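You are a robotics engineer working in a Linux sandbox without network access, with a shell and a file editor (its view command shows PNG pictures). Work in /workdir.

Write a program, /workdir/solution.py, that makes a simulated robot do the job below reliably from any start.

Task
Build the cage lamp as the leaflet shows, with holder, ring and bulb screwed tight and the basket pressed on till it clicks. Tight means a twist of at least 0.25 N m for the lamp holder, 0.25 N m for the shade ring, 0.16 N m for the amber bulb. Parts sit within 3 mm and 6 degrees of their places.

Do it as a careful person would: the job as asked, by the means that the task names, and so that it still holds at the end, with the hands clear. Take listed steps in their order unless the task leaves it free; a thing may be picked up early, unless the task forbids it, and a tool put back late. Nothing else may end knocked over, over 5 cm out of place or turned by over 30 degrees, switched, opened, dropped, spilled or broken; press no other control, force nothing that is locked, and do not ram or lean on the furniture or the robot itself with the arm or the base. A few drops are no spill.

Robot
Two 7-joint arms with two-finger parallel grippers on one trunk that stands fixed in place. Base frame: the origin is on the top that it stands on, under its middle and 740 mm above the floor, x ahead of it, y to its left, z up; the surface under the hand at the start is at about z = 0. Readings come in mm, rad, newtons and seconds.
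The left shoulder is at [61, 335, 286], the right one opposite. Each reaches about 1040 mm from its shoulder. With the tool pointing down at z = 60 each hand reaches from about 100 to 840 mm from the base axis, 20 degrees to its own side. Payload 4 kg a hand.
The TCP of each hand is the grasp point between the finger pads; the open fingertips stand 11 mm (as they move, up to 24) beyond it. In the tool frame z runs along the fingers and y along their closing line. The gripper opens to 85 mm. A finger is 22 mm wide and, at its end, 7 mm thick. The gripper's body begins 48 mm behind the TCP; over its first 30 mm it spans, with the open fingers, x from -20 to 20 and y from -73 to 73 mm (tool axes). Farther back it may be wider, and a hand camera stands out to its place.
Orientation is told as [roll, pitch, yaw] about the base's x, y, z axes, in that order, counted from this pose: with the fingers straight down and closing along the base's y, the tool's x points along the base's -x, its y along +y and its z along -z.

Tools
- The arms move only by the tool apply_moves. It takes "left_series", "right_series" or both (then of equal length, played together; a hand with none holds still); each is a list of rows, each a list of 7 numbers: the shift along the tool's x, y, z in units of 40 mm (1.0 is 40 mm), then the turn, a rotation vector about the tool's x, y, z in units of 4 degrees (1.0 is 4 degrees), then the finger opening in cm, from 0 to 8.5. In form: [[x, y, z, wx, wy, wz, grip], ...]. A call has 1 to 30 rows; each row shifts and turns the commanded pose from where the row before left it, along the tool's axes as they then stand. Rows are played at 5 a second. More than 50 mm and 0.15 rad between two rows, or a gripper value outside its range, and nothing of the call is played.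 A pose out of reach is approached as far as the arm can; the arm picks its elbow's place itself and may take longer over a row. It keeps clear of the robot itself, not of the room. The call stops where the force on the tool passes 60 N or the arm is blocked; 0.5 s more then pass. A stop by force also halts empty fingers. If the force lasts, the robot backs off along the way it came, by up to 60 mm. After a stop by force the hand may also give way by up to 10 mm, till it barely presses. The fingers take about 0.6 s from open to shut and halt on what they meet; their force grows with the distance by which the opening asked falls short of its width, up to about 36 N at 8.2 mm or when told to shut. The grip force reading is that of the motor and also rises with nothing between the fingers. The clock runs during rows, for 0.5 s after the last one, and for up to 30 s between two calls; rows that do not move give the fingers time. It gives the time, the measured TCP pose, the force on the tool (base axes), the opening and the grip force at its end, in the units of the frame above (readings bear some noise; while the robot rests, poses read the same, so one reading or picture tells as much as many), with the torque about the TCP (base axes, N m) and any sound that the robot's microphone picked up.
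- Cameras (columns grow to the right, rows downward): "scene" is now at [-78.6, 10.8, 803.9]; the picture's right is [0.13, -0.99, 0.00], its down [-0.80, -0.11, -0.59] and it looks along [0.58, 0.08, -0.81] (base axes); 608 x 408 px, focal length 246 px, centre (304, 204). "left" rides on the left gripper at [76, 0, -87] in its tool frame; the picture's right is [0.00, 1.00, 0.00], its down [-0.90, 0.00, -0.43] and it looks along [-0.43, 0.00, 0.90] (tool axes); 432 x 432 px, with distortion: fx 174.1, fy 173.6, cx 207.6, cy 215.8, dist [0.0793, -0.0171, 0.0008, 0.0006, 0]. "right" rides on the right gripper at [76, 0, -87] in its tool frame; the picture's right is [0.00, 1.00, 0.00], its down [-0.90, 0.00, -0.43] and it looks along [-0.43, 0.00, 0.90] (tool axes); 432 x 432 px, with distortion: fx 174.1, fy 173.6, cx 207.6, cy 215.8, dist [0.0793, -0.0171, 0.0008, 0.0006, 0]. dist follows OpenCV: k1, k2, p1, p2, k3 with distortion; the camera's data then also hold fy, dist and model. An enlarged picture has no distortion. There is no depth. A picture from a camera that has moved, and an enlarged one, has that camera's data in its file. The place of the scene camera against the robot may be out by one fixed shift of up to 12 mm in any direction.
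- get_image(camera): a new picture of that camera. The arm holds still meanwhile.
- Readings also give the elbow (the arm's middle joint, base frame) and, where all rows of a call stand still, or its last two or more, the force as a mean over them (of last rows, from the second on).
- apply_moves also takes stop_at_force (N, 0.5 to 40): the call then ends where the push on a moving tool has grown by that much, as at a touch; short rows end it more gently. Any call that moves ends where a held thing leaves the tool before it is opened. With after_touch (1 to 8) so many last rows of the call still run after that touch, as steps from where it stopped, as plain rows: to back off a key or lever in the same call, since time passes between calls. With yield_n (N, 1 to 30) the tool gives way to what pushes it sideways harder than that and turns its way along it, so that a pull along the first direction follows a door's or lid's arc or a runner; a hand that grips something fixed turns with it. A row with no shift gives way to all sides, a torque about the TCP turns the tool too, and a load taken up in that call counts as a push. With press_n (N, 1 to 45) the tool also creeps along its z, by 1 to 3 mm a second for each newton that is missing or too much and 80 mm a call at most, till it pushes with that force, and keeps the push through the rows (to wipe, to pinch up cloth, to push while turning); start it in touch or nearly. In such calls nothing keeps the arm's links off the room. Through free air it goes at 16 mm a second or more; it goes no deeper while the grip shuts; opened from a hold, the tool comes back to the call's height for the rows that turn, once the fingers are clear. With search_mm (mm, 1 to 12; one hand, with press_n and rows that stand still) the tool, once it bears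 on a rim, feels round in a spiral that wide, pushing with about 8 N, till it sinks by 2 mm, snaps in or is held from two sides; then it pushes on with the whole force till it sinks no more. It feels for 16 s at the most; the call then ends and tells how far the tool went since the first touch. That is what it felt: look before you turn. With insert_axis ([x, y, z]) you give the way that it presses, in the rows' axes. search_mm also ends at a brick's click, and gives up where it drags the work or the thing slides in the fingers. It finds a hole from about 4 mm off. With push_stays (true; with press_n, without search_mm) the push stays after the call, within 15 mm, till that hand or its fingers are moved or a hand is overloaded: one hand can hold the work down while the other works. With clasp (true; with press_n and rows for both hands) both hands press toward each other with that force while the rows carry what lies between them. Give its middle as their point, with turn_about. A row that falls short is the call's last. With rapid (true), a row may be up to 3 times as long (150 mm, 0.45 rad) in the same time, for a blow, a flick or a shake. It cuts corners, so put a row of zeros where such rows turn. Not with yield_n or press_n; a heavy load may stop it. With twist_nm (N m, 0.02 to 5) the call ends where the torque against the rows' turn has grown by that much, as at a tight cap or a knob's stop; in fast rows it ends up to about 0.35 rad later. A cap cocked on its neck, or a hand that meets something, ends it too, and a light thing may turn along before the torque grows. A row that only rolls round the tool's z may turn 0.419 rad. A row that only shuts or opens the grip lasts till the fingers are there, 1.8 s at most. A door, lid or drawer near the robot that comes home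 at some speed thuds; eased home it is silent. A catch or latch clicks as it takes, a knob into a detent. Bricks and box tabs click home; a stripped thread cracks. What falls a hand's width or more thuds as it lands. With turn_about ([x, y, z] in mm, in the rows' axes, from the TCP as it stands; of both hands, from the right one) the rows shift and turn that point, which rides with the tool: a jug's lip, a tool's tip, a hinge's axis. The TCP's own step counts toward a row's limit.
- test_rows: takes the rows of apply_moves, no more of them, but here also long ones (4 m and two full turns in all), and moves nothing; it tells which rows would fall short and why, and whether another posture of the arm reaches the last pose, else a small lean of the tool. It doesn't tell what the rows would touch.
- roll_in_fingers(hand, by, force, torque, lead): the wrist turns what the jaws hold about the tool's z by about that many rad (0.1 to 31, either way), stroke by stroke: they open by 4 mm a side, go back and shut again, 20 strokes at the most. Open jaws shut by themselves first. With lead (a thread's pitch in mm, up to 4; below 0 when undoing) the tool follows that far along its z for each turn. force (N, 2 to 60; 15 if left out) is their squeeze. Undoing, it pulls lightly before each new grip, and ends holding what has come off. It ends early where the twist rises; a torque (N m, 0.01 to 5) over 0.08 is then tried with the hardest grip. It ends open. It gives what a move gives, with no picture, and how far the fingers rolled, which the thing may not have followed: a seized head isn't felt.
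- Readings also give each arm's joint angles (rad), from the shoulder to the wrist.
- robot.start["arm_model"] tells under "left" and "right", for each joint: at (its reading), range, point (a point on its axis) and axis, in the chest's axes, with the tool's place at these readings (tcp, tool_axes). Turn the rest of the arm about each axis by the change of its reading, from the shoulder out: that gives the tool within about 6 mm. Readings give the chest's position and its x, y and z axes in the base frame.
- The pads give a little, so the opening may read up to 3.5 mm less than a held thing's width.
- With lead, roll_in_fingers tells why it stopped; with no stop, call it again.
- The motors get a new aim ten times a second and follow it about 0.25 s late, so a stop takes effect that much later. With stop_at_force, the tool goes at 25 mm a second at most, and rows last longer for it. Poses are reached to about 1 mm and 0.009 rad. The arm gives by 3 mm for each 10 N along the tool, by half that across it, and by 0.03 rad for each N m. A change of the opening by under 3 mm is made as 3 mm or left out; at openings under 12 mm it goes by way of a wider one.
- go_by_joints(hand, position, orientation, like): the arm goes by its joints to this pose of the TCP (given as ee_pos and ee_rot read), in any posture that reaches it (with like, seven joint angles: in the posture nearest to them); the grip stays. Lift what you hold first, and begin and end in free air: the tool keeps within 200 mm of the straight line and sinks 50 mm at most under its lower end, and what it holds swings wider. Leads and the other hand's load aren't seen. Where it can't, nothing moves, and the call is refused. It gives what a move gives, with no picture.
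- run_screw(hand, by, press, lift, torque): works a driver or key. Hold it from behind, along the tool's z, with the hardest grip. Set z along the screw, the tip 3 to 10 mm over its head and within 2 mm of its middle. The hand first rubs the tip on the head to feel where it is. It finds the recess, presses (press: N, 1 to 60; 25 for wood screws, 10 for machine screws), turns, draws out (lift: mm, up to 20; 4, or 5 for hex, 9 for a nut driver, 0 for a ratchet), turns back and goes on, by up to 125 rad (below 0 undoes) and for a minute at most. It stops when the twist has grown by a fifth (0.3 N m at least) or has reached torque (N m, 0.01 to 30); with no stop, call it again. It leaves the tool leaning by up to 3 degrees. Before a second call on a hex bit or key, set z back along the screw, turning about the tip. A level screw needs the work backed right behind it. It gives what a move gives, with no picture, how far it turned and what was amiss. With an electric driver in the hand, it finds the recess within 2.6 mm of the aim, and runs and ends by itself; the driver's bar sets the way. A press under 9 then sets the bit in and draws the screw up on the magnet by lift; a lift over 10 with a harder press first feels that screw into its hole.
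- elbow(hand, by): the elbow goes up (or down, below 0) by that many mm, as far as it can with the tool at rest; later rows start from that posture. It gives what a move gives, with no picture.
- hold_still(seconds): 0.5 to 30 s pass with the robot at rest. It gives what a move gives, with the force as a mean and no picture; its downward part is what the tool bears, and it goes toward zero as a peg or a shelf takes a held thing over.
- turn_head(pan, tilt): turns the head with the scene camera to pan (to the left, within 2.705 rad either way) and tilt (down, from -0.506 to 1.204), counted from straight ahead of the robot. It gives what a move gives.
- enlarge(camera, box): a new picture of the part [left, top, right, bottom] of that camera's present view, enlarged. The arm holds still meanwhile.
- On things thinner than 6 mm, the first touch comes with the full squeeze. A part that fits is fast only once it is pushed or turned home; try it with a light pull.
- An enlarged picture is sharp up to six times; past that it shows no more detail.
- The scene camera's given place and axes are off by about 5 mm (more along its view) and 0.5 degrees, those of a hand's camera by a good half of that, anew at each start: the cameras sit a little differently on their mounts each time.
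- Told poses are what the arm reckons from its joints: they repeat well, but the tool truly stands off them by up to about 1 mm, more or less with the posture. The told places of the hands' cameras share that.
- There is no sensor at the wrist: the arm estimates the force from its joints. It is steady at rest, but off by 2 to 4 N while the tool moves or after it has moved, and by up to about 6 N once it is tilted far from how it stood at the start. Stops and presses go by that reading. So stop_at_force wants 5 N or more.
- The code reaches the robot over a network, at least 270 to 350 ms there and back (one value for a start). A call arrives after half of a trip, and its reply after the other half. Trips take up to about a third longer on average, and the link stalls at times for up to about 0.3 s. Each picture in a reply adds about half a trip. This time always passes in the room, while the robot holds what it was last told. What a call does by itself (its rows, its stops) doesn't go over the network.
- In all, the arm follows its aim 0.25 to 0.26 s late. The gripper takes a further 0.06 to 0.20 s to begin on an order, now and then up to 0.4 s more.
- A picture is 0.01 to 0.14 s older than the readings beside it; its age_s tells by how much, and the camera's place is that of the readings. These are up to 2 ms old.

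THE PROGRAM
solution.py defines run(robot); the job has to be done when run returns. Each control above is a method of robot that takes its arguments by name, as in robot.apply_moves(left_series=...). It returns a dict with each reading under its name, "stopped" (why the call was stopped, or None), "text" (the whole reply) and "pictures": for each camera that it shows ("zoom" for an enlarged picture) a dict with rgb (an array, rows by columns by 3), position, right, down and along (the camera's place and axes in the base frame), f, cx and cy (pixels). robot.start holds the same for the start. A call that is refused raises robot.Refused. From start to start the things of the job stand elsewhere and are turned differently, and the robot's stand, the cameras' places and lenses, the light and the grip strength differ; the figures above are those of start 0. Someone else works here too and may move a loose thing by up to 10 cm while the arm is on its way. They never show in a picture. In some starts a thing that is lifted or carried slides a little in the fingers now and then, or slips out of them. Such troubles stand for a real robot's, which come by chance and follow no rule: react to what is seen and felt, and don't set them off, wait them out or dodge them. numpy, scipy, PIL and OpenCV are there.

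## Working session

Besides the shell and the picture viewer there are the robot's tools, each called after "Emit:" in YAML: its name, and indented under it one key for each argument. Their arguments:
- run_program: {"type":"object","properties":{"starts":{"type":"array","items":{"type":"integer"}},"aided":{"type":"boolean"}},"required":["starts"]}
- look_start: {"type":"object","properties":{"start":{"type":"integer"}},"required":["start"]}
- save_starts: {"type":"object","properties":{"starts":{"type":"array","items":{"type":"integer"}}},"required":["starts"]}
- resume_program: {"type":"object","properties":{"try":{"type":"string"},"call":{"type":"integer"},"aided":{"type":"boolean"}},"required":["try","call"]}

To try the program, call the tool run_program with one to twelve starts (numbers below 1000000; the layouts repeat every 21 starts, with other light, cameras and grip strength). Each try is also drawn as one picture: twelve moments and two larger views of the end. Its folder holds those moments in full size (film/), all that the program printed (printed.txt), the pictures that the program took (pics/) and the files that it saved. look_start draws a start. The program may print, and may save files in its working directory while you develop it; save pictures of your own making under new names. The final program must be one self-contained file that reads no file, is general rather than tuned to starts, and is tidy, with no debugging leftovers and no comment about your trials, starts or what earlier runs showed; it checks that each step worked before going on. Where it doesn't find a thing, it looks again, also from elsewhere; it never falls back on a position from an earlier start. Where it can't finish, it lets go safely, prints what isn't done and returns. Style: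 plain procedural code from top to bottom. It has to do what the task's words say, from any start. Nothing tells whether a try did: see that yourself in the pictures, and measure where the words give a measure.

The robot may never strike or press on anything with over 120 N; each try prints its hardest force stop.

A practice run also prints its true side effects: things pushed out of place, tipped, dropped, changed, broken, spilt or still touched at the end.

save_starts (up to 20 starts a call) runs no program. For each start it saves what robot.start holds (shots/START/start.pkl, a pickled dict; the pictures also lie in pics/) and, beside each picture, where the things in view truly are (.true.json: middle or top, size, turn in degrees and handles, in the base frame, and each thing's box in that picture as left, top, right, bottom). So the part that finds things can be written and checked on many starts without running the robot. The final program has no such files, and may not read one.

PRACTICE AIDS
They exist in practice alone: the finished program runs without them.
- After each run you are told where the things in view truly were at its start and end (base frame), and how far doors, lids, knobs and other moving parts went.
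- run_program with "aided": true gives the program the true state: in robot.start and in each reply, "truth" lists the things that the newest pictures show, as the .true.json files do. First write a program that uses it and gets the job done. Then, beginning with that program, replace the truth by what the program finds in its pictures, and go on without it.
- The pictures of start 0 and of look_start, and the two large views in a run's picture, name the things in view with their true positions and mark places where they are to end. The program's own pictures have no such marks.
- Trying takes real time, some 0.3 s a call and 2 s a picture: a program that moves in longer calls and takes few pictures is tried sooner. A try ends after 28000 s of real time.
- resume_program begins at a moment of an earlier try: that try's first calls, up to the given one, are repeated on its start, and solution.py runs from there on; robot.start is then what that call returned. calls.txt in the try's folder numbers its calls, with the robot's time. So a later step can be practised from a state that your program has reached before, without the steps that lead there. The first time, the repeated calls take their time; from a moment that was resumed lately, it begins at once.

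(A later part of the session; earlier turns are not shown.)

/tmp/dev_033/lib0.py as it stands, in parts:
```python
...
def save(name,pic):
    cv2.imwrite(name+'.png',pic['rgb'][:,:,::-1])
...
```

```bash
cd /workdir; cmp solution.py /tmp/final_037 && echo same; wc -l solution.py; grep -nE "open\(|truth|pickle|imwrite|np\.load|np\.save" solution.py | head; ls runs | grep 037; echo; cat runs/037_start273/printed.txt | tail -60; ls runs/037_start273
```

```text
same
1824 solution.py
037_start264
037_start265
037_start266
037_start267
037_start268
037_start269
037_start270
037_start271
037_start272
037_start273
037_start274
037_start275

Trying again, as the right hand does not reach that far.
Trying again, as the basket slipped out of the fingers.
The lamp is built.
calls.txt
film
film.png
pics
printed.txt
solution.py
```

View /workdir/runs/037_start273/film.png

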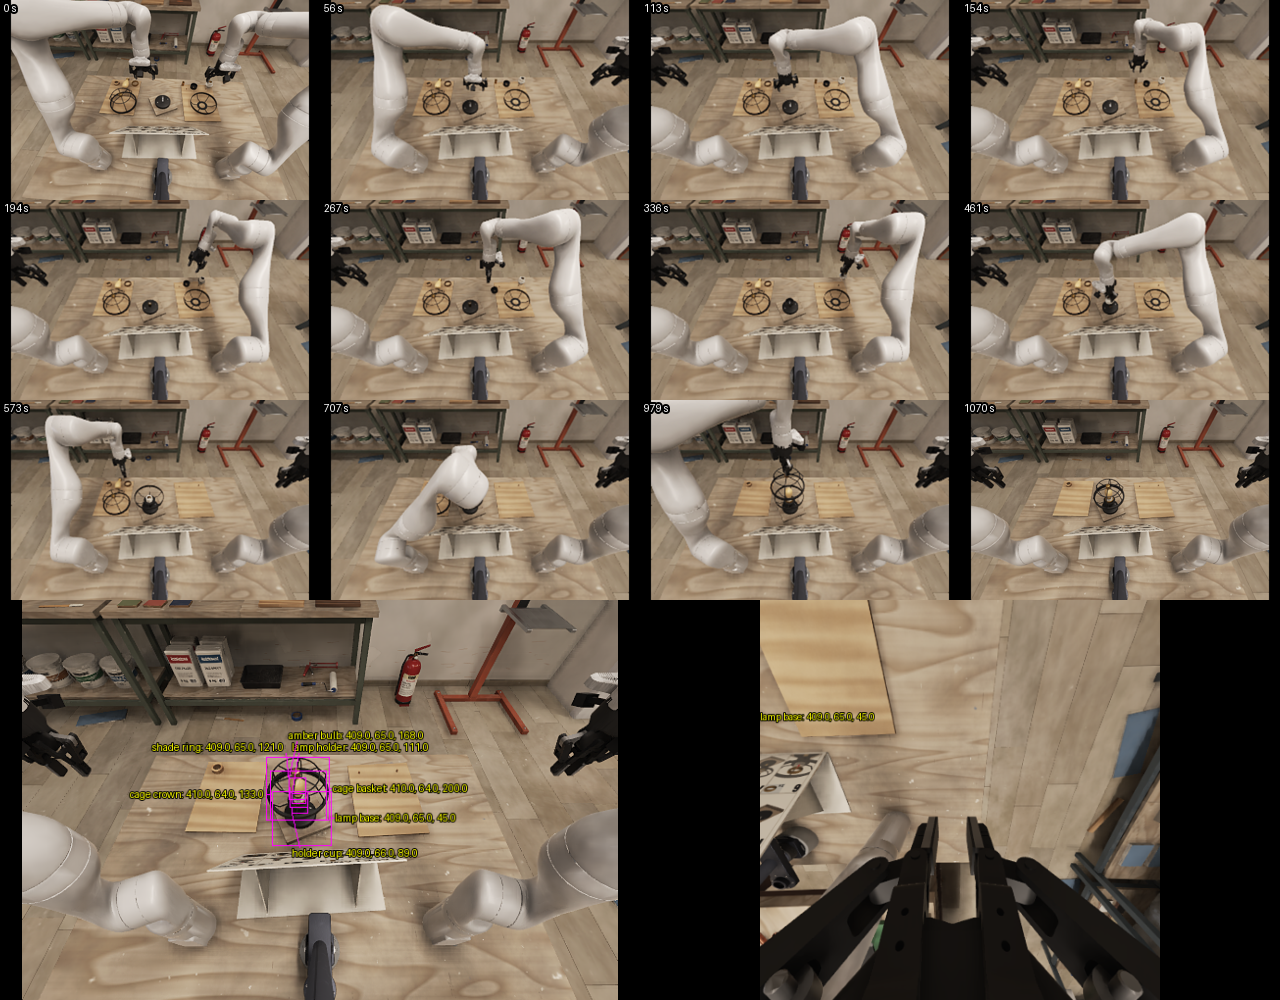

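```bash
cd /workdir/runs/037_start273; head -30 calls.txt | cut -c1-220; ls pics | head -30; ls film
```

```text
1 1.9 s apply_moves
2 8.3 s go_by_joints
3 10.5 s apply_moves
4 17.5 s go_by_joints
5 18.9 s turn_head
6 19.2 s get_image
7 19.7 s enlarge
8 20.2 s enlarge
9 20.7 s enlarge
10 21.2 s enlarge
11 21.8 s enlarge
12 22.4 s enlarge
13 22.9 s enlarge
14 23.4 s enlarge
15 23.9 s enlarge
16 55.6 s go_by_joints
17 55.9 s enlarge
18 56.4 s enlarge
19 57.0 s enlarge
20 57.7 s enlarge
21 61.4 s go_by_joints
22 61.8 s enlarge
23 66.9 s go_by_joints
24 67.3 s enlarge
25 71.4 s go_by_joints
26 71.8 s enlarge
27 76.6 s go_by_joints
28 76.9 s enlarge
29 80.6 s go_by_joints
30 80.9 s enlarge
000_left.json
000_left.png
000_right.json
000_right.png
000_scene.json
000_scene.png
008_scene.json
008_scene.png
009_zoom.json
009_zoom.png
010_zoom.json
010_zoom.png
011_zoom.json
011_zoom.png
012_zoom.json
012_zoom.png
013_zoom.json
013_zoom.png
014_zoom.json
014_zoom.png
015_zoom.json
015_zoom.png
016_zoom.json
016_zoom.png
017_zoom.json
017_zoom.png
020_zoom.json
020_zoom.png
021_zoom.json
021_zoom.png
00_0s.png
01_56s.png
02_113s.png
03_154s.png
04_194s.png
05_267s.png
06_336s.png
07_461s.png
08_573s.png
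09_707s.png
10_979s.png
11_1070s.png
```

```bash
cd /workdir/runs/037_start273; python3 -c "
from PIL import Image
a=[Image.open(p).convert('RGB').resize((608,408)) for p in ['pics/000_scene.png','pics/008_scene.png','film/00_0s.png','film/01_56s.png']]
W=Image.new('RGB',(1216,816))
for i,m in enumerate(a): W.paste(m,((i%2)*608,(i//2)*408))
W.save('/tmp/cmp273.png')"
```

```text
(no output)
```

View /tmp/cmp273.png

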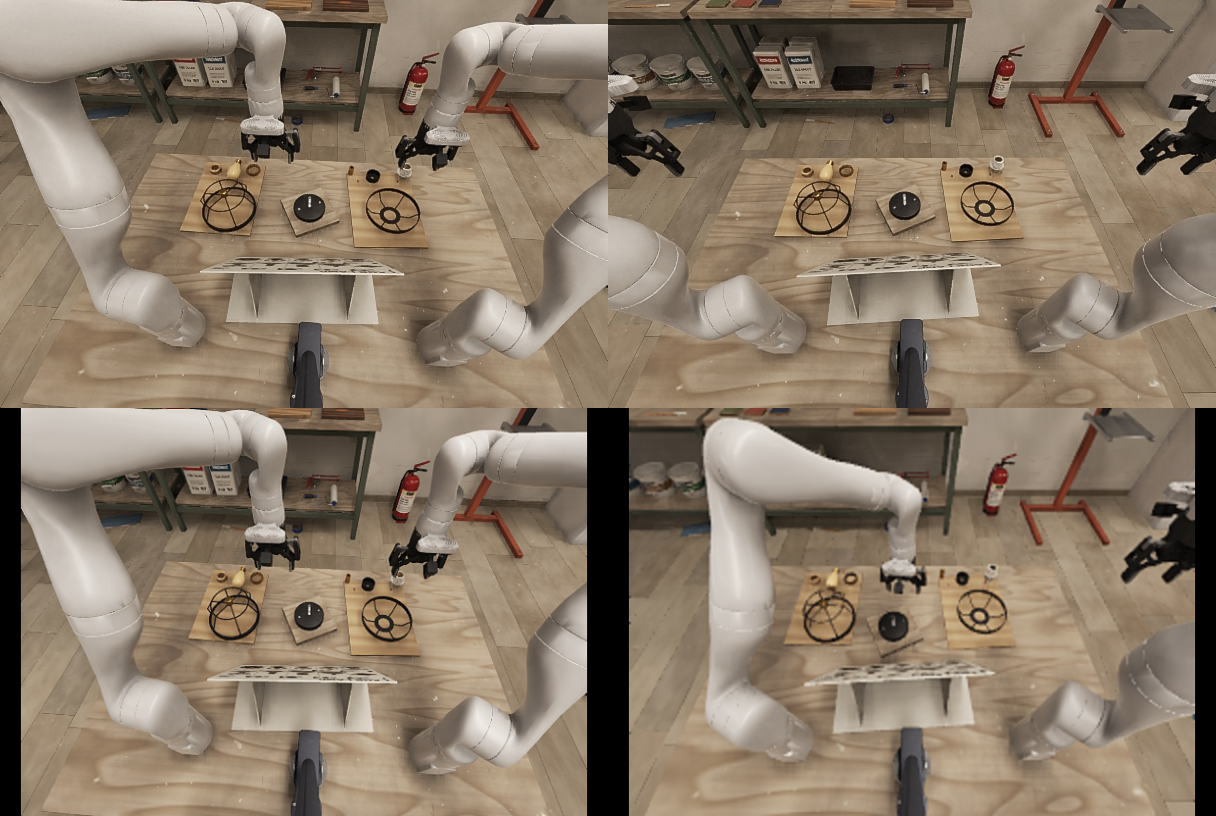

